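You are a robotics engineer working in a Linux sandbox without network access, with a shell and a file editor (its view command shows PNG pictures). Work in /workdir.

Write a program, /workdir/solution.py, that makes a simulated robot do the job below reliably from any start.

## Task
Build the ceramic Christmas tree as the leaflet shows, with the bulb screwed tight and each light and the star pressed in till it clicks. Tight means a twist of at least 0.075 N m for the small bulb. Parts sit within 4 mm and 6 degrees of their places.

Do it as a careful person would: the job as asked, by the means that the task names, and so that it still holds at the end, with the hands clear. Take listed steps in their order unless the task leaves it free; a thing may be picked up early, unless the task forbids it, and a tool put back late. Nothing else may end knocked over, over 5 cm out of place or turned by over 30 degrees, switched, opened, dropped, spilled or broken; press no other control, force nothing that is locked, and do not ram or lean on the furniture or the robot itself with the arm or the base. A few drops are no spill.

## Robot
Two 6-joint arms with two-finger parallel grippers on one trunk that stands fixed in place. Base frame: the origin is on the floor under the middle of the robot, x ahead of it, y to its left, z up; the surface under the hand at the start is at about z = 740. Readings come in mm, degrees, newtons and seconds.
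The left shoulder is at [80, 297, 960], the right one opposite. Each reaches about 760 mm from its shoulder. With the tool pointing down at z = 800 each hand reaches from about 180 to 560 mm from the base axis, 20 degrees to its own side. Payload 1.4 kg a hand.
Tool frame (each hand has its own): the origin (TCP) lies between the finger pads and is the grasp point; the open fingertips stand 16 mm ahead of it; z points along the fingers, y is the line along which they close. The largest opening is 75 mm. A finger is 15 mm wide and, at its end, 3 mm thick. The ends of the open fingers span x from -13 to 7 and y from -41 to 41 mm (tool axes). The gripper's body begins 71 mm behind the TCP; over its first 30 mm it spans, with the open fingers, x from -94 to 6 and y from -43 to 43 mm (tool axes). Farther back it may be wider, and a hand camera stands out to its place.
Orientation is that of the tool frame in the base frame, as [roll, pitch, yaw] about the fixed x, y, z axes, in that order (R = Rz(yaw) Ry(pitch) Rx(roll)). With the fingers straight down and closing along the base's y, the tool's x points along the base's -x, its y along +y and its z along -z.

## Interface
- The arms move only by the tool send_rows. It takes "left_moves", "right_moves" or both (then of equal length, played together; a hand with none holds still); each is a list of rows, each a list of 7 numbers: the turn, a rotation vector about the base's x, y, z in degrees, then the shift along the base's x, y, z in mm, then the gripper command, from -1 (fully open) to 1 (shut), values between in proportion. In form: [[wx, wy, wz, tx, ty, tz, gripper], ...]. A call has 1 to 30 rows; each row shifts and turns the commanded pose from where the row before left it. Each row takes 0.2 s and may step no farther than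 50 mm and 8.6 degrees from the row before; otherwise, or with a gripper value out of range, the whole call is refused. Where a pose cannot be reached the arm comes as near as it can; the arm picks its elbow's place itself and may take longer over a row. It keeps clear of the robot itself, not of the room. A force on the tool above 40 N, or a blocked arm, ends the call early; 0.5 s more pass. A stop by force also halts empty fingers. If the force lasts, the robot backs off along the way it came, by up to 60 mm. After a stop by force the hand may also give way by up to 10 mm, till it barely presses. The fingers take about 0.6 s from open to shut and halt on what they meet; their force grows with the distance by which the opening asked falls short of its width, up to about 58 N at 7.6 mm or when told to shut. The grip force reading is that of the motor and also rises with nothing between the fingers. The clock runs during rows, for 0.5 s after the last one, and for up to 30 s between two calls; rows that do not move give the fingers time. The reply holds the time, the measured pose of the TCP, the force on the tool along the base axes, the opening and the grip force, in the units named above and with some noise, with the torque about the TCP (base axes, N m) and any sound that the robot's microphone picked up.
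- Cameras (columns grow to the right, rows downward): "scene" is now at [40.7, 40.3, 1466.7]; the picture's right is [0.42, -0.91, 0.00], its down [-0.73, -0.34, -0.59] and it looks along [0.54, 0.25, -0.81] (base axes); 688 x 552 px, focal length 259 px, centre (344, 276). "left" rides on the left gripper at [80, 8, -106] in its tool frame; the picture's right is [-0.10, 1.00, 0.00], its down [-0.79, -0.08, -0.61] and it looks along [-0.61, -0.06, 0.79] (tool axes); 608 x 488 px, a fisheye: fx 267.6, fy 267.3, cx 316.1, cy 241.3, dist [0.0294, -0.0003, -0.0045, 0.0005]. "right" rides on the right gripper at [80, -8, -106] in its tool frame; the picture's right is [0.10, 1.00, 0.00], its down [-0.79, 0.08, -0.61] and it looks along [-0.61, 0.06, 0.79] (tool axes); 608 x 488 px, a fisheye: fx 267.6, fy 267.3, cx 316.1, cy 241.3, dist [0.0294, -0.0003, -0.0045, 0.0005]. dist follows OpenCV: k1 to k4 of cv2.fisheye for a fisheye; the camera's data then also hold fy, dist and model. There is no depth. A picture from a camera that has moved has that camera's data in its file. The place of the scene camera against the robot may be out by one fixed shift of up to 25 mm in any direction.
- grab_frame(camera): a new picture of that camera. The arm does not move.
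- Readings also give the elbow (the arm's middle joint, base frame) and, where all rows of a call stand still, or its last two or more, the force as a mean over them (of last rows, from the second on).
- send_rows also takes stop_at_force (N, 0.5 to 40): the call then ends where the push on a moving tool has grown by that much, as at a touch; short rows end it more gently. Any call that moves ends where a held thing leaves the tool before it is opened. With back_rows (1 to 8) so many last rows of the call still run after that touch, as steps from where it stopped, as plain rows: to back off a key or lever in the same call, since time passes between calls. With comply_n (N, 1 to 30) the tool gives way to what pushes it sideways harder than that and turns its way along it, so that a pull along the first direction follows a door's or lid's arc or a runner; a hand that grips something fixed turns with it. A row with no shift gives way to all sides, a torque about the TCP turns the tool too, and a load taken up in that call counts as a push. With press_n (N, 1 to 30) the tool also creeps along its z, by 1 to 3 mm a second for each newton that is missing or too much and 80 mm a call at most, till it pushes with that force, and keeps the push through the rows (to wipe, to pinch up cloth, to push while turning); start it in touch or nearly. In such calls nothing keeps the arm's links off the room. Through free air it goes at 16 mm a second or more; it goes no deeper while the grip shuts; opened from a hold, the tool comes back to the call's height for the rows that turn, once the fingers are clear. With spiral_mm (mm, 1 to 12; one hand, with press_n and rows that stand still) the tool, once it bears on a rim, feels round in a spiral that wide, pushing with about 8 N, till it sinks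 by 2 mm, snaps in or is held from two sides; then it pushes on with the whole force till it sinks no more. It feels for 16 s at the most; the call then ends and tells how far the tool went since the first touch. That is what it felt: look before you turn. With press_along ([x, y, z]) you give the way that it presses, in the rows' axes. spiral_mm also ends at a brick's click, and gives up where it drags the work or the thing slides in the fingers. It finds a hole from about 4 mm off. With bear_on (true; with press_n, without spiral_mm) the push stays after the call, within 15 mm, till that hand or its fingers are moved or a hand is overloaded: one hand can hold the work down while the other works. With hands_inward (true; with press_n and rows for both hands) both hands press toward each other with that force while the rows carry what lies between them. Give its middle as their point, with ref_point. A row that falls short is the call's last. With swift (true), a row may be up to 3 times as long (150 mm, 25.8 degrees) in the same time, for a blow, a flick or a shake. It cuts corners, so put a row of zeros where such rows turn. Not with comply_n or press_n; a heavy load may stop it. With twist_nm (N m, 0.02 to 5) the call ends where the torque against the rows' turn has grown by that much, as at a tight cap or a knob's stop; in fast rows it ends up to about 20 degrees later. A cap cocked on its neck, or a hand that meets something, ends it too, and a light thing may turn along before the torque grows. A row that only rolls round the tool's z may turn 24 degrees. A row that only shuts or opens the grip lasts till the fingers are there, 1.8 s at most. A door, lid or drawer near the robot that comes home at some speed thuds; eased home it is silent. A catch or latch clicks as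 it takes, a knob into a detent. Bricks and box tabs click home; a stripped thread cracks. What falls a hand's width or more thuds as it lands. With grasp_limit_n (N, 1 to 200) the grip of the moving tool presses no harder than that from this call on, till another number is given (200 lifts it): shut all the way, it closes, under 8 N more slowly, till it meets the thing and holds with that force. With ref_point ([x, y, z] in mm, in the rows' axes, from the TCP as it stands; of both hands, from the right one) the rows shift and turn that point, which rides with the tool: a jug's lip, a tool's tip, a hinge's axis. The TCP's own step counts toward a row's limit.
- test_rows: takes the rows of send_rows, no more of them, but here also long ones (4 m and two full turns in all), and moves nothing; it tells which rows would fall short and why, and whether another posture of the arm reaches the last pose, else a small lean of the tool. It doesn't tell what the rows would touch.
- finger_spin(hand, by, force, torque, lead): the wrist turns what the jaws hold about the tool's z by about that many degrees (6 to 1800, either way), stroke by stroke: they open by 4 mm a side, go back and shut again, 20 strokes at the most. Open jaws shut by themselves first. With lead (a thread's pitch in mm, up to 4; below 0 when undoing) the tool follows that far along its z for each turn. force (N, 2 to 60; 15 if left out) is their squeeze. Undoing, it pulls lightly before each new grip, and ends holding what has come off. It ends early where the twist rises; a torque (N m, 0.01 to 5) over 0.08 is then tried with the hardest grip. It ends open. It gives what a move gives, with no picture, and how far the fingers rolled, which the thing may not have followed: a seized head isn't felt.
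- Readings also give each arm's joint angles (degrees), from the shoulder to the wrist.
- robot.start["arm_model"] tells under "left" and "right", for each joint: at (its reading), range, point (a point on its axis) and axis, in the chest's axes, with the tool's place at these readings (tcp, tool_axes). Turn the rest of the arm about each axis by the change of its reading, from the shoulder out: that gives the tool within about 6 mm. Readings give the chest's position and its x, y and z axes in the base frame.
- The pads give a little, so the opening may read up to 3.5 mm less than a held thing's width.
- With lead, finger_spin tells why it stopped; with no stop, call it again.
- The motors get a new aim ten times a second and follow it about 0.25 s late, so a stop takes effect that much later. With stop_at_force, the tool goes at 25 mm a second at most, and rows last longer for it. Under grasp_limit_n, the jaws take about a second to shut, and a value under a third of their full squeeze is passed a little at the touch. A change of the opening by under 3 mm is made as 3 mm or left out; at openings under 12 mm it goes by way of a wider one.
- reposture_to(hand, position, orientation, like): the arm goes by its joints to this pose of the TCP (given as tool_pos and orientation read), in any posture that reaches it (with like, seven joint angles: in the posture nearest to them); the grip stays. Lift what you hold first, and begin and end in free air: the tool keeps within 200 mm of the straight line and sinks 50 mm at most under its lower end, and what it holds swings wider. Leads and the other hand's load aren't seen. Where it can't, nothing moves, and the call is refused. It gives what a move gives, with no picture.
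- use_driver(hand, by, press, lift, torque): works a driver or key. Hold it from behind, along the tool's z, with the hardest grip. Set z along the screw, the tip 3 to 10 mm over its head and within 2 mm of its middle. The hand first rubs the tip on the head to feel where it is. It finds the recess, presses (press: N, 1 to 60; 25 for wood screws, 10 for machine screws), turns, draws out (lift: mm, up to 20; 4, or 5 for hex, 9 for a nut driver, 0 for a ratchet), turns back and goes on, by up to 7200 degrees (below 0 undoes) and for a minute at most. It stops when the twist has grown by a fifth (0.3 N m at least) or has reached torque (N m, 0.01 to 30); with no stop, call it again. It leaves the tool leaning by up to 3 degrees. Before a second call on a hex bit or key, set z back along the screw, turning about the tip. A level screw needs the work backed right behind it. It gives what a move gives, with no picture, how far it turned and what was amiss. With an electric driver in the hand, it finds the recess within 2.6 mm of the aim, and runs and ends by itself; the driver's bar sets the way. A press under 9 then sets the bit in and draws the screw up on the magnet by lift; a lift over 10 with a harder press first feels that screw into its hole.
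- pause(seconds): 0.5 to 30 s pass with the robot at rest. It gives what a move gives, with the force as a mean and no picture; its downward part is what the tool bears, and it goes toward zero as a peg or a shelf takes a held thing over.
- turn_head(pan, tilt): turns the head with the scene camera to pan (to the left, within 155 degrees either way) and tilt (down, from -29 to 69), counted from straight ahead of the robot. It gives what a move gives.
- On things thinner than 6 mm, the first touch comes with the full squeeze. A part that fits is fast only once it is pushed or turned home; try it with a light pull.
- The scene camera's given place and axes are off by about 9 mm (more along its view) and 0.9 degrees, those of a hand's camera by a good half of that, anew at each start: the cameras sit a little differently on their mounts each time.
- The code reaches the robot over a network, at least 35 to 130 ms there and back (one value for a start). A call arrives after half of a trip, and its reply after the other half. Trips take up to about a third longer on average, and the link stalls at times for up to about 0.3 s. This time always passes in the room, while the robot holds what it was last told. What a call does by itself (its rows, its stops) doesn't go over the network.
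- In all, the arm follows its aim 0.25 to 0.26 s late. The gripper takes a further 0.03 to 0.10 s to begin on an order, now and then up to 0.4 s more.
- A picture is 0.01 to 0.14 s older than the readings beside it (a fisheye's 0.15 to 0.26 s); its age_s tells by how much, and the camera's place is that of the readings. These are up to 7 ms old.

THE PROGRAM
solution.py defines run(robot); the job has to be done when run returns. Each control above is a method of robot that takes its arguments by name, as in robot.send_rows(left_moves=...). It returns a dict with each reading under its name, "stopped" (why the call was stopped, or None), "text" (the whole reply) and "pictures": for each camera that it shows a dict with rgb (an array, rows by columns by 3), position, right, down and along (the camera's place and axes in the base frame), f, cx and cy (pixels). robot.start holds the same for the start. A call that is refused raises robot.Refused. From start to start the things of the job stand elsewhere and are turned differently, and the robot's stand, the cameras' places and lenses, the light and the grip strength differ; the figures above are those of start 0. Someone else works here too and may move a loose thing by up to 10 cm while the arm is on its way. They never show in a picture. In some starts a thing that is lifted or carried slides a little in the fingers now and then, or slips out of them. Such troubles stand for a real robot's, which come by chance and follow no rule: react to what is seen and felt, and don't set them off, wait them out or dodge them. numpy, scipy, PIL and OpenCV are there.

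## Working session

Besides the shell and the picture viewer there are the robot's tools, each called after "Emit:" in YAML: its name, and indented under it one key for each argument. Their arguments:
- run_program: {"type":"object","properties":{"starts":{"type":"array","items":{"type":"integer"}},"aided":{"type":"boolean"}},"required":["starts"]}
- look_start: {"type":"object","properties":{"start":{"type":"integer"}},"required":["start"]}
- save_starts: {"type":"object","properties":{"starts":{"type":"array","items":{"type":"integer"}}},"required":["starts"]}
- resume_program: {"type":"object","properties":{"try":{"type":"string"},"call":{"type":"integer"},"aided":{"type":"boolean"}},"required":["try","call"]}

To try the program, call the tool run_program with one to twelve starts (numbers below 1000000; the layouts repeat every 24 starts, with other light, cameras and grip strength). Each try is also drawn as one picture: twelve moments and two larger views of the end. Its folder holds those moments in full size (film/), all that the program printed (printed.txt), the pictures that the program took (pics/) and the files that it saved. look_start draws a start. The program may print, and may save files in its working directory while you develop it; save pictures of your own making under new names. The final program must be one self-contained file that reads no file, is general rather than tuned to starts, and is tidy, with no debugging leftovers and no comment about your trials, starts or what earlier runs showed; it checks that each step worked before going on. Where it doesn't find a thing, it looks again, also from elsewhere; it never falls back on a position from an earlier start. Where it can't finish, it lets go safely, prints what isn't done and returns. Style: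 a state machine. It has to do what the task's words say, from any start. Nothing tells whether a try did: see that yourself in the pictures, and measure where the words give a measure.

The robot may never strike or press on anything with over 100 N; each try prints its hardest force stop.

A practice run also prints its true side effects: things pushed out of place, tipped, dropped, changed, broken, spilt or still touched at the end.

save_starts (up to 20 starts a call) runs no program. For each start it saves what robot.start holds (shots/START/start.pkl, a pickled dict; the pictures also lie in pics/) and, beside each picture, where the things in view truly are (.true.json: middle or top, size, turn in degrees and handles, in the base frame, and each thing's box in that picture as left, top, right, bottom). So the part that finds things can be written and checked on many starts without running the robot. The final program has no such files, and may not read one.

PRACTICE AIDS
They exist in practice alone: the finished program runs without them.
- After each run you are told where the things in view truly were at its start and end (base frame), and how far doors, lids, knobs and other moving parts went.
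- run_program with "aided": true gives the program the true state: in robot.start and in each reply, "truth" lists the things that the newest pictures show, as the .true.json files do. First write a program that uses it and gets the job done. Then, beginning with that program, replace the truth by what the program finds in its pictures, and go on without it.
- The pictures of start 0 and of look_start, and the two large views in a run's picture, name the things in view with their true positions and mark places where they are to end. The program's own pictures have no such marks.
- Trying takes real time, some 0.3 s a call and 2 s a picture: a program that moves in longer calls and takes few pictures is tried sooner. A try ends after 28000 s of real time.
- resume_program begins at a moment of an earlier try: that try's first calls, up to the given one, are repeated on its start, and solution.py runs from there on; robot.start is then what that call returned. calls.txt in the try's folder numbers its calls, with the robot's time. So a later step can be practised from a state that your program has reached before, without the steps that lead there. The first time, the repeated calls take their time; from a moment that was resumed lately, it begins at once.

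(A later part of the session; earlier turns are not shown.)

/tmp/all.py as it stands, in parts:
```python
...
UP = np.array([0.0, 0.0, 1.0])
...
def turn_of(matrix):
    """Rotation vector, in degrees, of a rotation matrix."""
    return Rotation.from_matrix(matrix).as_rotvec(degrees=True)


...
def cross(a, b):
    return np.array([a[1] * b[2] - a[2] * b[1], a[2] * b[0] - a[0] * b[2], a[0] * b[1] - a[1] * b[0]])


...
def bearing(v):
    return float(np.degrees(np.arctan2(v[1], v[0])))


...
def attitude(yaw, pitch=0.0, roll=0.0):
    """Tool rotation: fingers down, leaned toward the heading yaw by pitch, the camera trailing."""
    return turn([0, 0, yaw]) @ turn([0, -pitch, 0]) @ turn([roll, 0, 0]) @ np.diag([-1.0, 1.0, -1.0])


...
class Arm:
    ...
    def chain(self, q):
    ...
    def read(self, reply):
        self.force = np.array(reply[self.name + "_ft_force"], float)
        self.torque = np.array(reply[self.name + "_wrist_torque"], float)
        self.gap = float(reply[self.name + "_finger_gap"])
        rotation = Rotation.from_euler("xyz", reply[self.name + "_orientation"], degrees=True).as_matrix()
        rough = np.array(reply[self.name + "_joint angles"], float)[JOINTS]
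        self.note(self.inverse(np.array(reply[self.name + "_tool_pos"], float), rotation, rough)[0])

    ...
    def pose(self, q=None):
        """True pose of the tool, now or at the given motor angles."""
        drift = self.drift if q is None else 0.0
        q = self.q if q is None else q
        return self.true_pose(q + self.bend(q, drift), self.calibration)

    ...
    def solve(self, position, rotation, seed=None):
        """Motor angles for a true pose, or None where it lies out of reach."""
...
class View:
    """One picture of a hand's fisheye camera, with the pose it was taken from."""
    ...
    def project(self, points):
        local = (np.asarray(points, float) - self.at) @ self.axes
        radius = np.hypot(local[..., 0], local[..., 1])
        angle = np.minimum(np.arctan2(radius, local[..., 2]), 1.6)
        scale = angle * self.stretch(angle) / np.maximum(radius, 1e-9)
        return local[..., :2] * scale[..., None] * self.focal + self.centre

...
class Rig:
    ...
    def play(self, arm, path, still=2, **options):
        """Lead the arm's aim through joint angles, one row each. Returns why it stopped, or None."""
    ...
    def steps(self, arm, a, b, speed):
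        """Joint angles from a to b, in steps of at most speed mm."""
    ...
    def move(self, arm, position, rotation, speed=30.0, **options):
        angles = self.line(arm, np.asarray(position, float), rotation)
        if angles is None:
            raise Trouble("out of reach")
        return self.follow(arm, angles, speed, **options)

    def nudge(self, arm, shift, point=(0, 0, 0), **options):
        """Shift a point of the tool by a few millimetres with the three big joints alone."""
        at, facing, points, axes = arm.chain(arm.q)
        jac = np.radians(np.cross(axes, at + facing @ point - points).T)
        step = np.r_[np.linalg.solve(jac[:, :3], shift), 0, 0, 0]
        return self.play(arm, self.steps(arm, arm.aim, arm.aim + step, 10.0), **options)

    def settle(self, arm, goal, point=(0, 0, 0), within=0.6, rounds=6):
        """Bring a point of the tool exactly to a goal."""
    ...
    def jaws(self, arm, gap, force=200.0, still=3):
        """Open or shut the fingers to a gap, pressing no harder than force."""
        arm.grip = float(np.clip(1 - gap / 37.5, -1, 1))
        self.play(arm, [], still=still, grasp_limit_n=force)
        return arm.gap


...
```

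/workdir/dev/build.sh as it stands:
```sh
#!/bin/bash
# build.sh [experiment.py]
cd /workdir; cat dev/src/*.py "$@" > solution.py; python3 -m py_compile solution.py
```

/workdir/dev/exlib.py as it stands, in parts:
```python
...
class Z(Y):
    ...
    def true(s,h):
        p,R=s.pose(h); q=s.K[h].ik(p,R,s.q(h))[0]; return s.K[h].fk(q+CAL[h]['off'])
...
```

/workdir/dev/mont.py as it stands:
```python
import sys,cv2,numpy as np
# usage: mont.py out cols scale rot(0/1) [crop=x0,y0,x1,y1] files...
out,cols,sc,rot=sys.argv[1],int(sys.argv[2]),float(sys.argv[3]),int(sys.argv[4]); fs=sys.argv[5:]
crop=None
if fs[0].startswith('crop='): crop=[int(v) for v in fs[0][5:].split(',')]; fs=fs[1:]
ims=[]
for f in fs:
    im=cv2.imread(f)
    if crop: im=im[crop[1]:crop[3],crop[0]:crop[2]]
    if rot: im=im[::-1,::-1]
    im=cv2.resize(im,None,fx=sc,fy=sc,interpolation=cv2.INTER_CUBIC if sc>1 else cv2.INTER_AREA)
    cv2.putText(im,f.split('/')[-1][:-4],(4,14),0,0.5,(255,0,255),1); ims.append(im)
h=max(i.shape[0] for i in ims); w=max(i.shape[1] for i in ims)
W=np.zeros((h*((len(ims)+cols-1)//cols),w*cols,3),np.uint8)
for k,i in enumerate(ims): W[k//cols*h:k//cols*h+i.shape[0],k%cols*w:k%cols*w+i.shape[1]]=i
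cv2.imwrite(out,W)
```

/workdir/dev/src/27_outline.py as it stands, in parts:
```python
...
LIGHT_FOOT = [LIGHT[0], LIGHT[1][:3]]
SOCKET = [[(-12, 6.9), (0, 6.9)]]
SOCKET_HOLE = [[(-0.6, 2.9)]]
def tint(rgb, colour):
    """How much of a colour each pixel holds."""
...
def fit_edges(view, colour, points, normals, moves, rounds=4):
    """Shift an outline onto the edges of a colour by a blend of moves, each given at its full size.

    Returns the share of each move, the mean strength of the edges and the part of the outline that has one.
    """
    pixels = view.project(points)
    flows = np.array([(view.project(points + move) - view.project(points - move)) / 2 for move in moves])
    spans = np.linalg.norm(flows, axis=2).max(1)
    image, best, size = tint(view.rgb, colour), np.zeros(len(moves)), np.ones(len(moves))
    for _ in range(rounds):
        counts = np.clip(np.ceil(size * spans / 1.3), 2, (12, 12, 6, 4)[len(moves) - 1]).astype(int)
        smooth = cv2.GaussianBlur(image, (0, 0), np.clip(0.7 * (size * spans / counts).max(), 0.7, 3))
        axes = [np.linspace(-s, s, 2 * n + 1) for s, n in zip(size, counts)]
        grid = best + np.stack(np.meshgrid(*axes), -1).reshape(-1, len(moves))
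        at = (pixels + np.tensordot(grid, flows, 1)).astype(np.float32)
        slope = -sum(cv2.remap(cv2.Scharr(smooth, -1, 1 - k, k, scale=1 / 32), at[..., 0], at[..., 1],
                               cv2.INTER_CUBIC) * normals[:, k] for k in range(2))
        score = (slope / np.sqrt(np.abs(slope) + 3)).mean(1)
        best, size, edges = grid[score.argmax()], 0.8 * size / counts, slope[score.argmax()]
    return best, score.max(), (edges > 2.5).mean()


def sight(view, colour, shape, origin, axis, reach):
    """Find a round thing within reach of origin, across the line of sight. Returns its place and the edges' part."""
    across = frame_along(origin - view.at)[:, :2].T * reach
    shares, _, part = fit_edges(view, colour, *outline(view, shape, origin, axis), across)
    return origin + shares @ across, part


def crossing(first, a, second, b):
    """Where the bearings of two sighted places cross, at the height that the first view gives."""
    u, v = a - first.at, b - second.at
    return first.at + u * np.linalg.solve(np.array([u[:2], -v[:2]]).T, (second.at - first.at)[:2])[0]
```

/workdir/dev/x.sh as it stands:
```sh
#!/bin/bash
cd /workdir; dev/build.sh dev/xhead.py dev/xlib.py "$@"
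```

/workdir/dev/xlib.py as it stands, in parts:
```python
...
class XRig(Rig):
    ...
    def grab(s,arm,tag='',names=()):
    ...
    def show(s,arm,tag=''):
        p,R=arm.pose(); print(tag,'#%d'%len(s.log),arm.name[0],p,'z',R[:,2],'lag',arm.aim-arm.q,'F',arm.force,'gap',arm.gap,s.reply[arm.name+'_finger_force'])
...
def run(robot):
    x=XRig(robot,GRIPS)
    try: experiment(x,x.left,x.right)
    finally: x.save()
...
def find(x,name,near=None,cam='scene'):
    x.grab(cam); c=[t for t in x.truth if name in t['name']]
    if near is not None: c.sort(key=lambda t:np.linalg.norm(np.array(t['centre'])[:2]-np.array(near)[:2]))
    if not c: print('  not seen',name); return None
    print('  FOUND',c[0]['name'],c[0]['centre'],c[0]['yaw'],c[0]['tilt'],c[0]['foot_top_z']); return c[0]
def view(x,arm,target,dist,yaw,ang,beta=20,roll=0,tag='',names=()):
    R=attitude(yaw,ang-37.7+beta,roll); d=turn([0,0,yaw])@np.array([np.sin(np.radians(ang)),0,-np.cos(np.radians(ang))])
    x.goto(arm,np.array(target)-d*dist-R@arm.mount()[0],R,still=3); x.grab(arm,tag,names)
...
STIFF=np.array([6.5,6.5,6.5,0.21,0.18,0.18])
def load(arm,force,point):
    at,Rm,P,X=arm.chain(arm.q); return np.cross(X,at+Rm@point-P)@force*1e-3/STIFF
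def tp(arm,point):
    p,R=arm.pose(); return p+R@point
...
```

View /tmp/m.png

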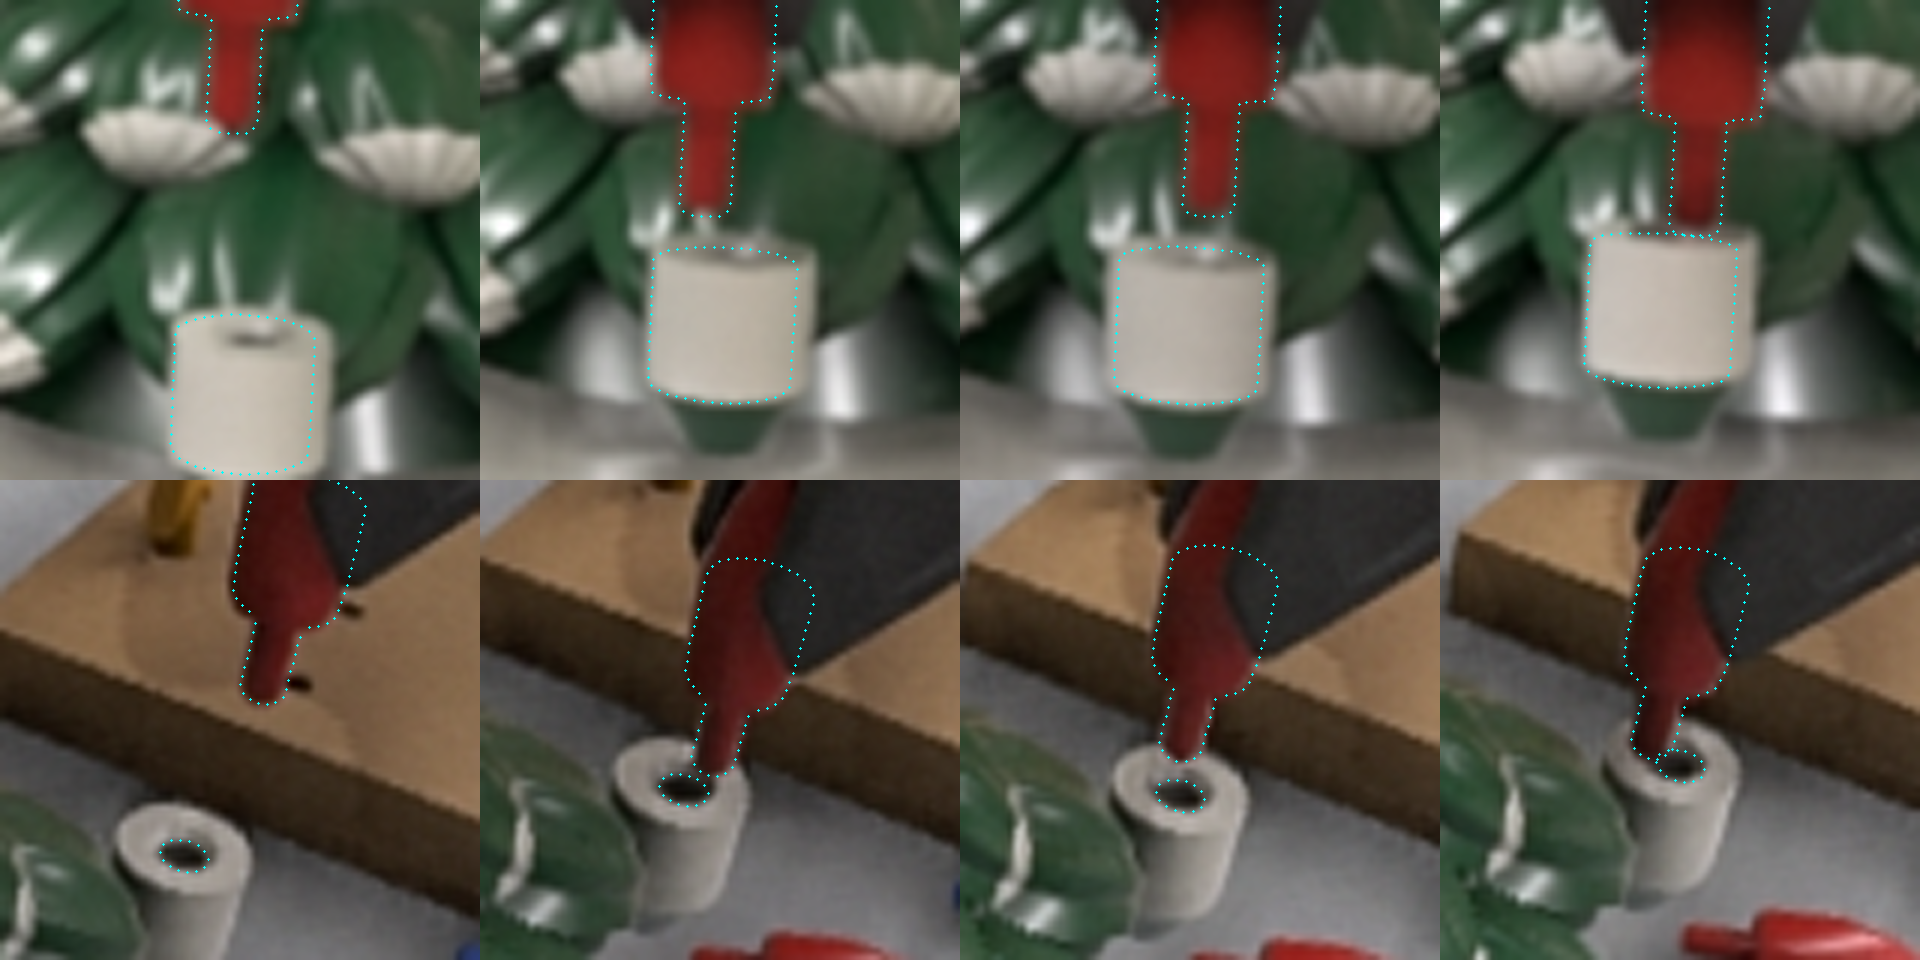

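```bash
cd /workdir/dev; python3 - <<'EOF'
s=open('src/27_outline.py').read()
s=s.replace('''    flows = np.array([(view.project(points + move) - view.project(points - move)) / 2 for move in moves])
    spans = np.linalg.norm(flows, axis=2).max(1)
    image, best, size = tint(view.rgb, colour), np.zeros(len(moves)), np.ones(len(moves))
    for _ in range(rounds):
        counts = np.clip(np.ceil(size * spans / 1.3), 2, (12, 12, 6, 4)[len(moves) - 1]).astype(int)
        smooth = cv2.GaussianBlur(image, (0, 0), np.clip(0.7 * (size * spans / counts).max(), 0.7, 3))
        axes = [np.linspace(-s, s, 2 * n + 1) for s, n in zip(size, counts)]
        grid = best + np.stack(np.meshgrid(*axes), -1).reshape(-1, len(moves))
''','''    flows = [(view.project(points + move) - view.project(points - move)) / 2 for move in moves]
    flows = np.array([*flows, normals])
    spans = np.linalg.norm(flows, axis=2).max(1)
    image, best, size = tint(view.rgb, colour), np.zeros(len(flows)), np.ones(len(flows))
    for _ in range(rounds):
        counts = np.clip(np.ceil(size * spans / 1.3), 2, (12, 12, 6)[len(moves) - 1]).astype(int)
        counts[-1] = 1
        smooth = cv2.GaussianBlur(image, (0, 0), np.clip(0.7 * (size * spans / counts).max(), 0.7, 3))
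        axes = [np.linspace(-s, s, 2 * n + 1) for s, n in zip(size, counts)]
        grid = best + np.stack(np.meshgrid(*axes), -1).reshape(-1, len(flows))
''').replace('''        best, size, edges = grid[score.argmax()], 0.8 * size / counts, slope[score.argmax()]
    return best, score.max(), (edges > 2.5).mean()''','''        best, size, edges = grid[score.argmax()], 0.8 * size / np.maximum(counts, 2), slope[score.argmax()]
    return best[:-1], score.max(), (edges > 2.5).mean()''').replace("SOCKET = [[(-12, 6.9), (0, 6.9)]]","SOCKET = [[(-12.6, 7.6), (0, 7.6)]]")
open('src/27_outline.py','w').write(s)
EOF
python3 t1.py
cat > ex/e12.py <<'EOF'
GRIPS=(1,1)
def look(x,a): return View(x.grab(a),a)
def measure(x,L,R,tip,S0,colour='red'):
    r,l=look(x,R),look(x,L); P0=r.tool_at+r.tool_axes@tip
    sr=sight(r,'white',SOCKET,S0,UP,7); sl=sight(l,'dark',SOCKET_HOLE,S0,UP,7); pr=sight(r,colour,LIGHT_FOOT,P0,UP,6); pl=sight(l,colour,LIGHT_FOOT,P0,UP,7)
    S=crossing(r,sr[0],l,sl[0]); P=crossing(r,pr[0],l,pl[0]); print('  S',S,'S-P',S-P,'kin',P-P0,np.array([a[1] for a in (sr,sl,pr,pl)])); return S,P
def experiment(x,L,R):
    L.aim=np.array([5.7,27.62,103.75,34.81,78.82,-29.54]); R.aim=np.array([52.15,43.52,94.86,-12.6,87.23,1.13])
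    tip=np.array([16.93,0,25.75]); S=np.array([410,171,799.]); x.nudge(R,[0,0,3],tip,still=3)
    for k in range(4):
        S,P=measure(x,L,R,tip,S)
        if np.linalg.norm((S-P)[:2])<0.5: break
        x.settle(R,tp(R,tip)+S-P+[0,0,6],tip,0.4,8); x.play(R,[],1)
    G=tp(R,tip)+S-P; print('G',G)
    for k in range(14):
        p=tp(R,tip); x.nudge(R,np.r_[0.6*(G-p)[:2],-1.5],tip,still=1); print('   ',tp(R,tip)-G,R.force,(R.aim-R.q)[3:])
        if (R.aim-R.q)[3]>2 or R.force[2]>4: break
    measure(x,L,R,tip,S); find(x,'red',G,'left')
    q0=R.q.copy()
    for F in (3,5,7,9,11,13,15,18):
        x.play(R,[q0+load(R,[0,0,-F],tip)],2); print(F,R.force,tp(R,tip)-G)
    x.grab(R); x.grab(L); find(x,'red',G,'left'); find(x,'large',G,'left')
    x.play(R,x.steps(R,R.aim,q0,10),2); x.jaws(R,24); x.show(R,'open'); p,Rm=R.pose(); x.move(R,p+[0,0,10]-30*Rm[:,2],Rm,15,still=3); x.grab(R); find(x,'red',G,'left')
EOF
./x.sh dev/ex/e12.py
```

```text
[409.22 168.43 801.56] [405.29 167.84 821.9 ] [  3.93   0.59 -20.33] kin [-3.23 -3.8  -0.19] [np.float64(1.0), np.float64(1.0), np.float64(0.92), np.float64(0.72)] 0.06
[409.06 168.59 801.01] [406.23 169.17 804.7 ] [ 2.83 -0.58 -3.69] kin [-3.1  -3.52 -0.05] [np.float64(0.89), np.float64(1.0), np.float64(0.94), np.float64(0.71)] 0.05
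[408.92 169.93 801.19] [410.55 170.3  804.87] [-1.63 -0.36 -3.68] kin [-2.26 -2.07 -0.41] [np.float64(0.94), np.float64(1.0), np.float64(0.91), np.float64(0.71)] 0.06
[407.46 170.26 798.57] [411.64 171.22 798.96] [-4.18 -0.96 -0.39] kin [-1.94 -1.64 -0.8 ] [np.float64(0.98), np.float64(0.92), np.float64(0.91), np.float64(0.74)] 0.06
```

Emit:
resume_program:
  try: "017_start0"
  call: 87
  aided: true

```text
start 0: the program ran to its end; ended at 154 s after 69 calls; force stops 0; side effects: tree large is still touched; picture: runs/019_start0/film.png
truly, at the start (base frame, mm): tree base middle [464.0, 243.0, 763.0], turned -87.0 degrees; large tree tier middle [435.0, 441.0, 776.0], turned -180.0 degrees; middle tree tier middle [317.0, 671.0, 773.0], turned 151.0 degrees; small tree tier middle [595.0, 642.0, 781.0], turned -55.0 degrees; small bulb middle [274.0, -16.0, 751.0], turned -138.0 degrees; red peg light middle [292.0, -171.0, 746.0], turned -46.0 degrees; red peg light middle [588.0, -11.0, 746.0], turned -21.0 degrees; red peg light middle [282.0, 133.0, 746.0], turned -61.0 degrees; red peg light middle [391.0, 132.0, 746.0], turned -155.0 degrees; red peg light middle [507.0, -215.0, 746.0], turned 58.0 degrees; yellow peg light middle [264.0, 220.0, 746.0], turned -22.0 degrees; yellow peg light middle [577.0, 218.0, 746.0], turned -156.0 degrees; yellow peg light middle [478.0, 112.0, 746.0], turned 149.0 degrees; yellow peg light middle [368.0, -179.0, 746.0], turned 52.0 degrees; yellow peg light middle [543.0, 124.0, 746.0], turned -164.0 degrees; blue peg light middle [340.0, 228.0, 746.0], turned -150.0 degrees
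truly, at the end (base frame, mm): tree base middle [464.0, 242.0, 763.0], turned -87.0 degrees; large tree tier middle [465.0, 242.0, 811.0], turned 172.0 degrees; middle tree tier middle [317.0, 671.0, 773.0], turned 151.0 degrees; small tree tier middle [595.0, 642.0, 781.0], turned -55.0 degrees; small bulb middle [274.0, -16.0, 751.0], turned -138.0 degrees; red peg light middle [410.0, 172.0, 810.0], turned -130.0 degrees; red peg light middle [588.0, -11.0, 746.0], turned -21.0 degrees; red peg light middle [282.0, 133.0, 746.0], turned -61.0 degrees; red peg light middle [391.0, 132.0, 746.0], turned -155.0 degrees; red peg light middle [507.0, -215.0, 746.0], turned 58.0 degrees; yellow peg light middle [264.0, 220.0, 746.0], turned -22.0 degrees; yellow peg light middle [577.0, 218.0, 746.0], turned -156.0 degrees; yellow peg light middle [478.0, 112.0, 746.0], turned 149.0 degrees; yellow peg light middle [368.0, -179.0, 746.0], turned 52.0 degrees; yellow peg light middle [543.0, 124.0, 746.0], turned -164.0 degrees; blue peg light middle [340.0, 228.0, 746.0], turned -150.0 degrees
  S [409.35 169.26 802.  ] S-P [ 4.15  1.12 -1.24] kin [-2.74 -2.93 -0.28] [0.89 1.   0.93 0.71]
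  S [409.16 168.78 801.64] S-P [-0.73 -0.53 -7.  ] kin [-2.65 -2.68 -0.28] [0.92 1.   0.94 0.71]
  S [409.09 169.09 801.59] S-P [-0.92 -0.48 -6.85] kin [-2.44 -2.45 -0.37] [0.93 1.   0.95 0.71]
  S [409.   170.37 801.42] S-P [-0.28  0.45 -6.  ] kin [-2.04 -1.81 -0.47] [0.98 1.   0.94 0.73]
G [410.67 172.61 801.91]
    [ 0.49 -0.45  5.7 ] [-1.4 -1.9  0.6] [-0.34  0.2  -0.27]
    [ 0.23 -0.08  5.79] [-0.5 -1.3  0.6] [-0.38  0.2  -0.27]
    [ 0.53 -0.41  3.96] [-0.2 -0.9  0.8] [-0.28  0.28 -0.21]
    [-0.27 -0.59  1.21] [-1.8 -1.4  0.6] [-0.13  0.17 -0.31]
    [1.05 0.34 1.33] [-2.2 -1.5 -0.1] [-0.19  0.21 -0.27]
    [ 0.13  0.51 -0.31] [ 0.1 -0.9  0.4] [-0.06  0.23 -0.26]
    [2.18 2.72 0.64] [-0.4 -1.2  0.1] [-0.08  0.25 -0.23]
    [ 0.12  0.66 -2.24] [-2.3 -2.2  1.1] [ 0.03  0.22 -0.27]
    [-0.07  0.52 -2.63] [-0.5 -1.4  1.8] [ 0.13  0.1  -0.29]
    [ 0.31 -0.12 -3.34] [0.4 0.2 0.9] [ 0.28  0.34 -0.19]
    [ 0.19  0.35 -3.87] [-0.7 -2.7  2. ] [ 0.16  0.22 -0.28]
    [ 0.24  0.26 -4.76] [-1.9 -3.5  3.8] [ 0.28  0.23 -0.27]
    [ 0.34  0.35 -5.57] [-3.6 -4.9  5. ] [ 0.38  0.23 -0.27]
  S [408.44 171.35 798.  ] S-P [-1.08 -0.66  2.35] kin [-1.46 -0.93 -0.66] [1.   0.93 0.79 0.59]
  FOUND red peg light [411.0, 174.0, 816.0] -128.0 3 [796.0, 836.0]
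3 [0.7 0.6 2.5] [ 0.65 -0.46 -5.37]
5 [1.1 1.8 4.3] [-0.19 -0.79 -6.37]
7 [1.5 2.3 3.9] [-0.14 -1.39 -7.66]
9 [1.6 1.8 4.5] [-1.02 -2.21 -8.94]
11 [1.6 2.8 5.5] [ -1.45  -3.87 -11.14]
13 [2.3 2.6 6.5] [ -2.35  -4.58 -12.1 ]
15 [ 1.5  2.3 10.2] [ -2.63  -5.74 -13.89]
18 [ 2.6  4.7 10.5] [ -3.75  -7.15 -16.87]
  FOUND red peg light [409.0, 171.0, 810.0] -128.0 7 [789.0, 830.0]
  FOUND large tree tier [465.0, 242.0, 811.0] 172.0 0 [775.0, 847.0]
open #66 r [403.39 162.34 821.55] z [ 0.48  0.65 -0.59] lag [ 0.   -0.2  -0.2  -0.1  -0.15 -0.14] F [-0.1  1.1 -1. ] gap 24.2 0.1
  FOUND red peg light [410.0, 172.0, 810.0] -130.0 1 [790.0, 830.0]
```

```bash
cd /workdir; head -22 runs/019_start0/printed.txt
```

```text
  S [409.35 169.26 802.  ] S-P [ 4.15  1.12 -1.24] kin [-2.74 -2.93 -0.28] [0.89 1.   0.93 0.71]
  S [409.16 168.78 801.64] S-P [-0.73 -0.53 -7.  ] kin [-2.65 -2.68 -0.28] [0.92 1.   0.94 0.71]
  S [409.09 169.09 801.59] S-P [-0.92 -0.48 -6.85] kin [-2.44 -2.45 -0.37] [0.93 1.   0.95 0.71]
  S [409.   170.37 801.42] S-P [-0.28  0.45 -6.  ] kin [-2.04 -1.81 -0.47] [0.98 1.   0.94 0.73]
G [410.67 172.61 801.91]
    [ 0.49 -0.45  5.7 ] [-1.4 -1.9  0.6] [-0.34  0.2  -0.27]
    [ 0.23 -0.08  5.79] [-0.5 -1.3  0.6] [-0.38  0.2  -0.27]
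    [ 0.53 -0.41  3.96] [-0.2 -0.9  0.8] [-0.28  0.28 -0.21]
    [-0.27 -0.59  1.21] [-1.8 -1.4  0.6] [-0.13  0.17 -0.31]
    [1.05 0.34 1.33] [-2.2 -1.5 -0.1] [-0.19  0.21 -0.27]
    [ 0.13  0.51 -0.31] [ 0.1 -0.9  0.4] [-0.06  0.23 -0.26]
    [2.18 2.72 0.64] [-0.4 -1.2  0.1] [-0.08  0.25 -0.23]
    [ 0.12  0.66 -2.24] [-2.3 -2.2  1.1] [ 0.03  0.22 -0.27]
    [-0.07  0.52 -2.63] [-0.5 -1.4  1.8] [ 0.13  0.1  -0.29]
    [ 0.31 -0.12 -3.34] [0.4 0.2 0.9] [ 0.28  0.34 -0.19]
    [ 0.19  0.35 -3.87] [-0.7 -2.7  2. ] [ 0.16  0.22 -0.28]
    [ 0.24  0.26 -4.76] [-1.9 -3.5  3.8] [ 0.28  0.23 -0.27]
    [ 0.34  0.35 -5.57] [-3.6 -4.9  5. ] [ 0.38  0.23 -0.27]
  S [408.44 171.35 798.  ] S-P [-1.08 -0.66  2.35] kin [-1.46 -0.93 -0.66] [1.   0.93 0.79 0.59]
  FOUND red peg light [411.0, 174.0, 816.0] -128.0 3 [796.0, 836.0]
3 [0.7 0.6 2.5] [ 0.65 -0.46 -5.37]
5 [1.1 1.8 4.3] [-0.19 -0.79 -6.37]
```

```bash
cd /workdir/dev; cat > t1.py <<'EOF'
from lib import *
log=pickle.load(open('../runs/019_start0/log.pkl','rb'))
rs=[e['r'] for e in log if 'r' in e]
print(set(k for r in rs for k in r)); print(rs[-5]['text'])
print([r['text'] for r in rs if 'click' in r['text'] or 'sound' in r['text']])
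EOF
python3 t1.py; cd ..; F=($(ls runs/019_start0/pics/*.png | tail -9)); echo ${F[@]}; python3 dev/mont.py /tmp/m.png 3 3 1 crop=240,130,400,260 ${F[0]} ${F[3]} ${F[7]} ; python3 dev/mont.py /tmp/m2.png 3 3 1 crop=100,150,260,280 ${F[1]} ${F[4]} ${F[8]}; python3 -c "
import cv2,numpy as np
cv2.imwrite('/tmp/m.png',np.vstack([cv2.imread('/tmp/m.png'),cv2.imread('/tmp/m2.png')]))"
```

```text
{'right_finger_gap', 'chest position', 'right_ft_force', 'left_tool_pos', 'left_orientation', 'left_finger_force', 'chest axes', 'right_elbow', 'left_joint angles', 'left_wrist_torque', 'time_s', 'right_mean force', 'left_mean force', 'left_ft_force', 'stopped', 'text', 'head pan, tilt', 'right_joint angles', 'truth', 'right_tool_pos', 'right_orientation', "right joints allow a turn about the tool's z of", 'left_finger_gap', 'left_elbow', 'right_finger_force', 'right_wrist_torque'}
time_s: 145.3
left_tool_pos: [460.5, 245.7, 841.3]
left_orientation: [-178.2, 21.9, 143.4]
left_ft_force: [-3.8, 0.8, 24.0]
left_mean force: [-4.05, 0.72, 24.19]
left_wrist_torque: [-0.03, -0.08, 0.01]
left_finger_gap: 49.4
left_finger_force: 57.7
left_joint angles: [5.5, 27.0, 0.0, 103.4, 31.5, 77.3, -29.4]
left_elbow: [199.1, 287.0, 1194.8]
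right_tool_pos: [406.0, 155.7, 814.5]
right_orientation: [175.5, 51.6, -130.1]
right_ft_force: [1.5, 2.3, 10.2]
right_mean force: [1.41, 2.42, 9.76]
right_wrist_torque: [0.19, -0.12, 0.02]
right_finger_gap: 10.3
right_finger_force: 58.1
right_joint angles: [51.8, 45.1, 0.0, 94.7, -11.5, 87.1, 1.2]
right_elbow: [188.1, -136.9, 1146.1]
right joints allow a turn about the tool's z of: [120.0, -120.0]
chest position: [-0.5, -0.1, 960.0]
chest axes: [[1.0, 0.0, 0.0006], [0.0, 1.0, 0.0002], [-0.0006, -0.0002, 1.0]]
head pan, tilt: [24.9, 53.8]
[]
runs/019_start0/pics/162_right.png runs/019_start0/pics/163_left.png runs/019_start0/pics/164_left.png runs/019_start0/pics/174_right.png runs/019_start0/pics/175_left.png runs/019_start0/pics/176_left.png runs/019_start0/pics/177_left.png runs/019_start0/pics/182_right.png runs/019_start0/pics/183_left.png
```

View /tmp/m.png

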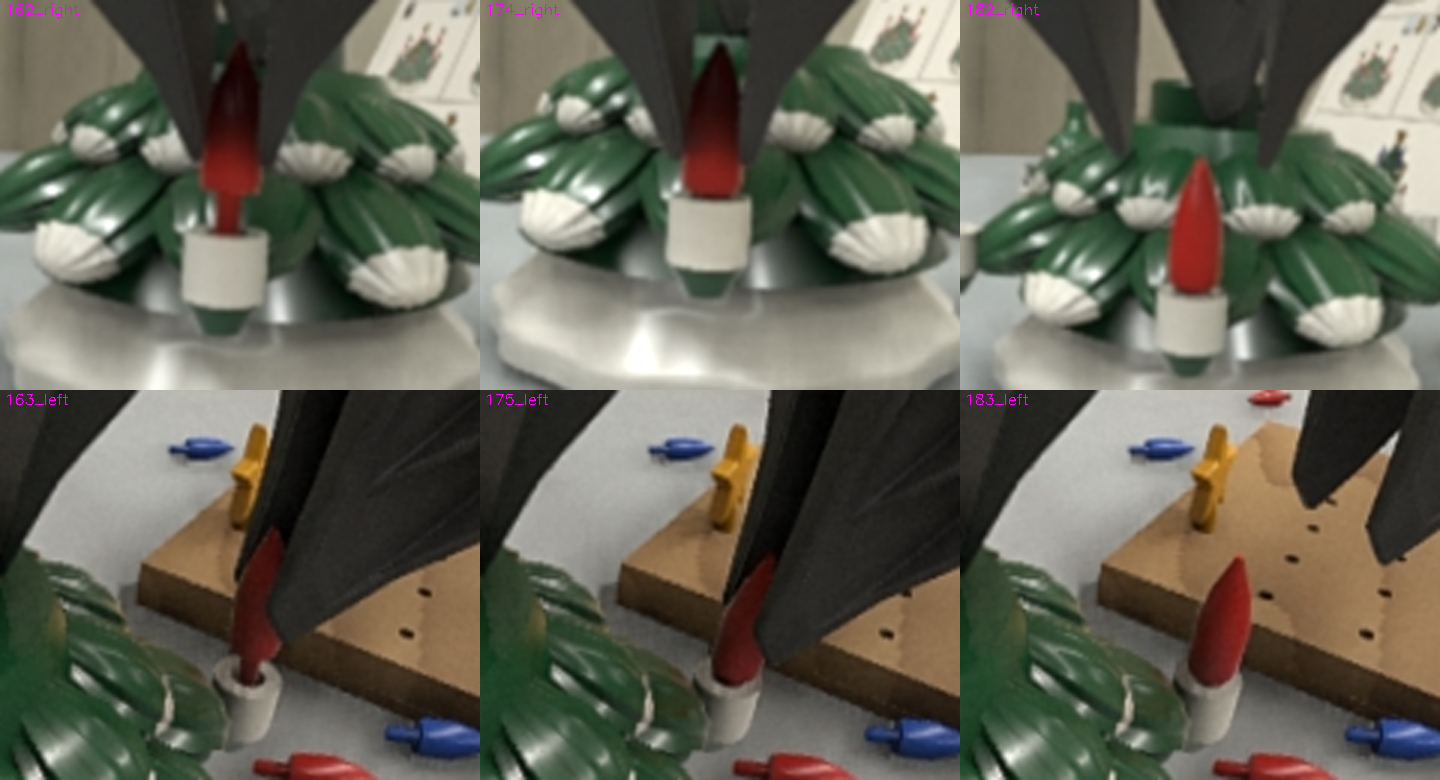

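```bash
cd /workdir/dev; sed -n '134,142p' ../runs/019_start0/calls.txt; cat > aims.py <<'EOF'
import sys,pickle,numpy as np
run,call=sys.argv[1],int(sys.argv[2])
log=[e for e in pickle.load(open(f'/workdir/runs/{run}_start0/log.pkl','rb')) if 'r' in e or 'pic' in e]
n=len(open(f'/workdir/runs/{run}_start0/calls.txt').readlines()); log=log[:len(log)-(n-call)]
e=[e for e in log if 'aim' in e][-1]
print('STATE=',dict(aim=[a.round(3).tolist() for a in e['aim']],drift=[a.round(2).tolist() for a in log[-1]['drift']]))
EOF
python3 - <<'EOF'
s=open('xlib.py').read()
s=s.replace("    try: experiment(x","    if 'STATE' in globals():\n        for k,a in enumerate(x.arms): a.aim=np.array(STATE['aim'][k]); a.drift=np.array(STATE['drift'][k])\n    try: experiment(x")
s+='''
def look(x,a): return View(x.grab(a),a)
LINK=np.array([0.02,0.02,0.02,0.85,1.5,0.0])
def push(x,arm,force,point,Rgoal,gain=0.8):
    at,Rm,P,X=arm.chain(arm.q); J=np.cross(X,at+Rm@point-P); tau=J@force*1e-3
    now=(arm.aim-arm.q)*STIFF; Rt=arm.pose(arm.q-LINK*now)[1]; err=turn_of(Rgoal@Rt.T)
    dq=np.linalg.solve(np.vstack([np.radians(J.T),X.T]),np.r_[0,0,0,gain*err])
    x.play(arm,x.steps(arm,arm.aim,arm.q+tau/STIFF+LINK*(tau-now)+dq,12),1); return err
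'''
open('xlib.py','w').write(s)
EOF
python3 aims.py 019 139 > ex/e13.py; cat >> ex/e13.py <<'EOF'
GRIPS=(1,1)
def experiment(x,L,R):
    tip=np.array([16.93,0,25.75]); G=np.array([410.67,172.61,801.91]); A=attitude(bearing(G-R.foot),55)
    for F in (4,4,7,10,13,16,19,22,25,28):
        e=push(x,R,np.array([0,0,-F]),tip,A); print(F,R.force,tp(R,tip)-G,e)
        if F in (10,19,28): find(x,'red',G,'left')
    x.grab(R)
    for F in (15,5,0): push(x,R,np.array([0,0,-F]),tip,A)
    for F in (3,6):
        e=push(x,R,np.array([0,0,F]),tip,A); print(F,R.force,tp(R,tip)-G,e); find(x,'red',G,'left')
EOF
./x.sh dev/ex/e13.py
```

```text
134 134.4 s send_rows
135 135.5 s send_rows
136 136.5 s send_rows
137 136.6 s grab_frame
138 136.7 s grab_frame
139 136.9 s grab_frame
140 138.1 s send_rows
141 139.3 s send_rows
142 140.5 s send_rows
```

Emit:
resume_program:
  try: "019_start0"
  call: 139
  aided: true

```text
start 0: the program ran to its end; ended at 156 s after 21 calls; force stops 0; side effects: tree large is still touched; tree red0 is still touched; picture: runs/020_start0/film.png
truly, at the start (base frame, mm): tree base middle [464.0, 243.0, 763.0], turned -87.0 degrees; large tree tier middle [435.0, 441.0, 776.0], turned -180.0 degrees; middle tree tier middle [317.0, 671.0, 773.0], turned 151.0 degrees; small tree tier middle [595.0, 642.0, 781.0], turned -55.0 degrees; small bulb middle [274.0, -16.0, 751.0], turned -138.0 degrees; red peg light middle [292.0, -171.0, 746.0], turned -46.0 degrees; red peg light middle [588.0, -11.0, 746.0], turned -21.0 degrees; red peg light middle [282.0, 133.0, 746.0], turned -61.0 degrees; red peg light middle [391.0, 132.0, 746.0], turned -155.0 degrees; red peg light middle [507.0, -215.0, 746.0], turned 58.0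 degrees; yellow peg light middle [264.0, 220.0, 746.0], turned -22.0 degrees; yellow peg light middle [577.0, 218.0, 746.0], turned -156.0 degrees; yellow peg light middle [478.0, 112.0, 746.0], turned 149.0 degrees; yellow peg light middle [368.0, -179.0, 746.0], turned 52.0 degrees; yellow peg light middle [543.0, 124.0, 746.0], turned -164.0 degrees; blue peg light middle [340.0, 228.0, 746.0], turned -150.0 degrees
truly, at the end (base frame, mm): tree base middle [464.0, 242.0, 763.0], turned -87.0 degrees; large tree tier middle [465.0, 242.0, 811.0], turned 172.0 degrees; middle tree tier middle [317.0, 671.0, 773.0], turned 151.0 degrees; small bulb middle [274.0, -16.0, 751.0], turned -138.0 degrees; red peg light middle [412.0, 174.0, 808.0], turned -128.0 degrees; red peg light middle [588.0, -11.0, 746.0], turned -21.0 degrees; red peg light middle [282.0, 133.0, 746.0], turned -61.0 degrees; red peg light middle [391.0, 132.0, 746.0], turned -155.0 degrees; yellow peg light middle [264.0, 220.0, 746.0], turned -22.0 degrees; yellow peg light middle [577.0, 218.0, 746.0], turned -156.0 degrees; yellow peg light middle [478.0, 112.0, 746.0], turned 149.0 degrees; yellow peg light middle [368.0, -179.0, 746.0], turned 52.0 degrees; yellow peg light middle [543.0, 124.0, 746.0], turned -164.0 degrees; blue peg light middle [340.0, 228.0, 746.0], turned -150.0 degrees; blue peg light middle [360.0, 91.0, 746.0], turned -155.0 degrees; blue peg light middle [527.0, -73.0, 746.0], turned -132.0 degrees
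4 [1.  0.9 2.4] [-0.09 -0.75 -6.83] [ 0.08 -0.3   0.06]
4 [ 0.6 -0.4  2.6] [ 0.31 -0.85 -6.63] [-0.48  0.21  0.02]
7 [-0.1  1.2  4. ] [-0.25 -1.49 -8.36] [-0.46  0.2   0.02]
10 [2.7 2.4 5.7] [ -0.8   -3.87 -11.16] [-0.45  0.22 -0.02]
  FOUND red peg light [411.0, 173.0, 813.0] -128.0 2 [793.0, 834.0]
13 [ 1.4  1.3 10.8] [ -1.62  -5.26 -14.18] [-0.02 -0.02  0.03]
  TEXT heard: snap
16 [ 0.9  2.7 12.5] [ -3.82  -8.03 -19.49] [-0.26  0.23 -0.02]
19 [ 0.5  3.1 18.5] [ -5.44  -9.82 -22.97] [ 0.56 -0.32 -0.07]
  FOUND red peg light [409.0, 171.0, 808.0] -128.0 7 [787.0, 829.0]
22 [-0.5  0.7 21.2] [ -5.7  -10.97 -25.8 ] [ 0.27 -0.04  0.  ]
25 [ 0.7  3.2 21.9] [ -6.63 -12.5  -30.19] [0.11 0.24 0.06]
28 [-1.5  0.  27. ] [ -7.04 -13.65 -31.93] [0.49 0.07 0.01]
  FOUND red peg light [410.0, 171.0, 808.0] -129.0 7 [787.0, 828.0]
  STOP stopped in row 1 (right hand): the arm was blocked; the commanded pose is now the measured one
3 [-3.3 -4.   5.4] [  2.29  -0.27 -13.54] [-0.03  0.18  0.14]
  FOUND red peg light [412.0, 174.0, 808.0] -128.0 3 [787.0, 828.0]
6 [-1.1 -2.7  1.4] [  2.71   0.61 -11.56] [-0.28  0.28  0.2 ]
  FOUND red peg light [412.0, 174.0, 808.0] -128.0 4 [788.0, 828.0]
```

```bash
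cd /workdir/dev
cat > t1.py <<'EOF'
from lib import *
for i in range(24):
    T={}
    for f in glob.glob(f'../shots/{i}/pics/*.true.json'):
        d=json.load(open(f)); d=d['things'] if isinstance(d,dict) else d
        for t in d: T[t['name']]=t
    b=np.array(T['tree base']['centre'][:2]); u=T.get('small bulb',{}); s=np.array(T['small tree tier']['centre'][:2]) if 'small tree tier' in T else np.zeros(2)
    print(i,b,'dL %.0f dR %.0f'%(np.linalg.norm(b-[60,300]),np.linalg.norm(b-[60,-300])),'bulb',u.get('centre'),u.get('tilt'),u.get('foot_top_z'),'small',s,round(np.linalg.norm(s-[60,300])))
EOF
python3 t1.py; ls ../runs/007_start0/pics/*.png | wc -l
```

```text
0 [464. 243.] dL 408 dR 677 bulb [274.0, -16.0, 751.0] 94 [736.0, 765.0] small [595. 642.] 635
1 [463. 249.] dL 406 dR 681 bulb [328.0, 140.0, 751.0] 94 [736.0, 765.0] small [622. 638.] 656
2 [592. 217.] dL 538 dR 742 bulb [301.0, -50.0, 751.0] 94 [736.0, 765.0] small [687. 726.] 758
3 [482. 148.] dL 449 dR 615 bulb [293.0, -102.0, 751.0] 94 [736.0, 765.0] small [670. 590.] 675
4 [491. 341.] dL 433 dR 772 bulb [302.0, -168.0, 751.0] 94 [736.0, 765.0] small [525. 795.] 679
5 [450. 200.] dL 403 dR 634 bulb [292.0, -142.0, 751.0] 94 [736.0, 765.0] small [667. 548.] 656
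6 [500. 250.] dL 443 dR 704 bulb [445.0, 116.0, 751.0] 94 [736.0, 765.0] small [577. 694.] 650
7 [451. 162.] dL 415 dR 605 bulb [526.0, -178.0, 751.0] 94 [738.0, 764.0] small [550. 633.] 592
8 [572. 138.] dL 537 dR 674 bulb [309.0, -131.0, 751.0] 94 [736.0, 765.0] small [729. 563.] 719
9 [494. 106.] dL 475 dR 594 bulb [665.0, -305.0, 751.0] 94 [736.0, 765.0] small [675. 534.] 658
10 [398. 202.] dL 352 dR 605 bulb [287.0, 84.0, 751.0] 94 [736.0, 765.0] small [676. 687.] 727
11 [412. 139.] dL 387 dR 563 bulb [532.0, -179.0, 751.0] 94 [736.0, 765.0] small [529. 586.] 549
12 [539. 193.] dL 491 dR 687 bulb [397.0, -216.0, 751.0] 94 [736.0, 765.0] small [627. 640.] 661
13 [516. 288.] dL 456 dR 744 bulb [516.0, 140.0, 751.0] 94 [736.0, 765.0] small [543. 719.] 639
14 [437. 229.] dL 384 dR 650 bulb [307.0, -158.0, 751.0] 94 [736.0, 765.0] small [666. 704.] 728
15 [550. 150.] dL 512 dR 665 bulb [355.0, -217.0, 751.0] 94 [736.0, 765.0] small [658. 647.] 691
16 [443. 216.] dL 392 dR 643 bulb [250.0, -96.0, 751.0] 94 [736.0, 765.0] small [558. 602.] 582
17 [480. 290.] dL 420 dR 724 bulb [283.0, -55.0, 751.0] 94 [736.0, 765.0] small [657. 721.] 731
18 [457. 144.] dL 427 dR 596 bulb [264.0, -142.0, 751.0] 94 [736.0, 765.0] small [667. 642.] 697
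19 [470.  94.] dL 459 dR 569 bulb [301.0, -82.0, 751.0] 94 [736.0, 765.0] small [686. 554.] 676
20 [450. 200.] dL 403 dR 634 bulb [651.0, -60.0, 751.0] 94 [736.0, 765.0] small [462. 624.] 516
21 [495.  89.] dL 483 dR 584 bulb [531.0, -264.0, 751.0] 94 [738.0, 764.0] small [597. 527.] 583
22 [546. 315.] dL 486 dR 784 bulb [461.0, 170.0, 751.0] 94 [734.0, 768.0] small [628. 776.] 741
23 [499. 110.] dL 478 dR 601 bulb [324.0, -253.0, 751.0] 94 [736.0, 765.0] small [659. 491.] 629
30
```

```bash
cd /workdir; python3 dev/mont.py /tmp/m.png 8 0.39 1 $(ls runs/007_start0/pics/*.png | grep -v 000_)
```

```text
(no output)
```

View /tmp/m.png

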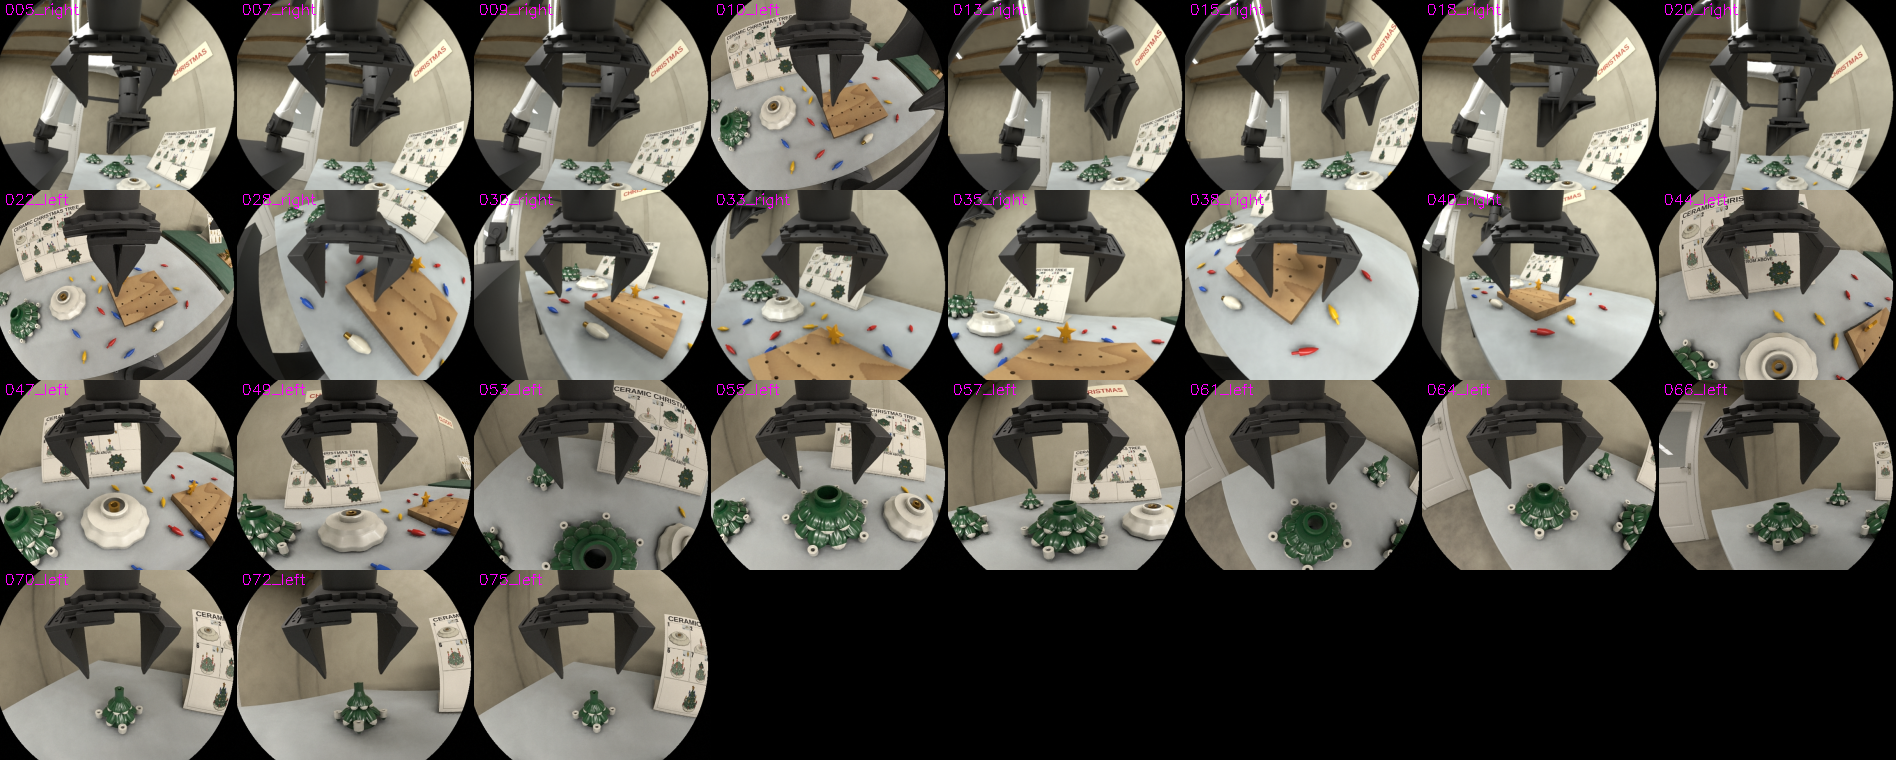

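```bash
cd /workdir/dev; cat > t1.py <<'EOF'
from lib import *
P='../runs/007_start0/pics/'
items=[('044_left',(385,461)),('047_left',(290,323)),('049_left',(300,318)),('028_right',(315,392)),('030_right',(245,315)),('035_right',(300,361)),('070_left',(305,360)),('072_left',(312,350))]
out=[]
for n,(x,y) in items:
    im=cv2.imread(P+n+'.png')[::-1,::-1]; im=cv2.copyMakeBorder(im,80,80,80,80,0); h=60 if n[:2]=='07' else 48
    out.append(cv2.resize(im[y+80-h:y+80+h,x+80-h:x+80+h],(460,460),interpolation=cv2.INTER_CUBIC))
cv2.imwrite('/tmp/m.png',np.vstack([np.hstack(out[:4]),np.hstack(out[4:])]))
EOF
python3 t1.py; ls ../runs/007_start0/
```

```text
calls.txt
film
film.png
log.pkl
pics
printed.txt
solution.py
```

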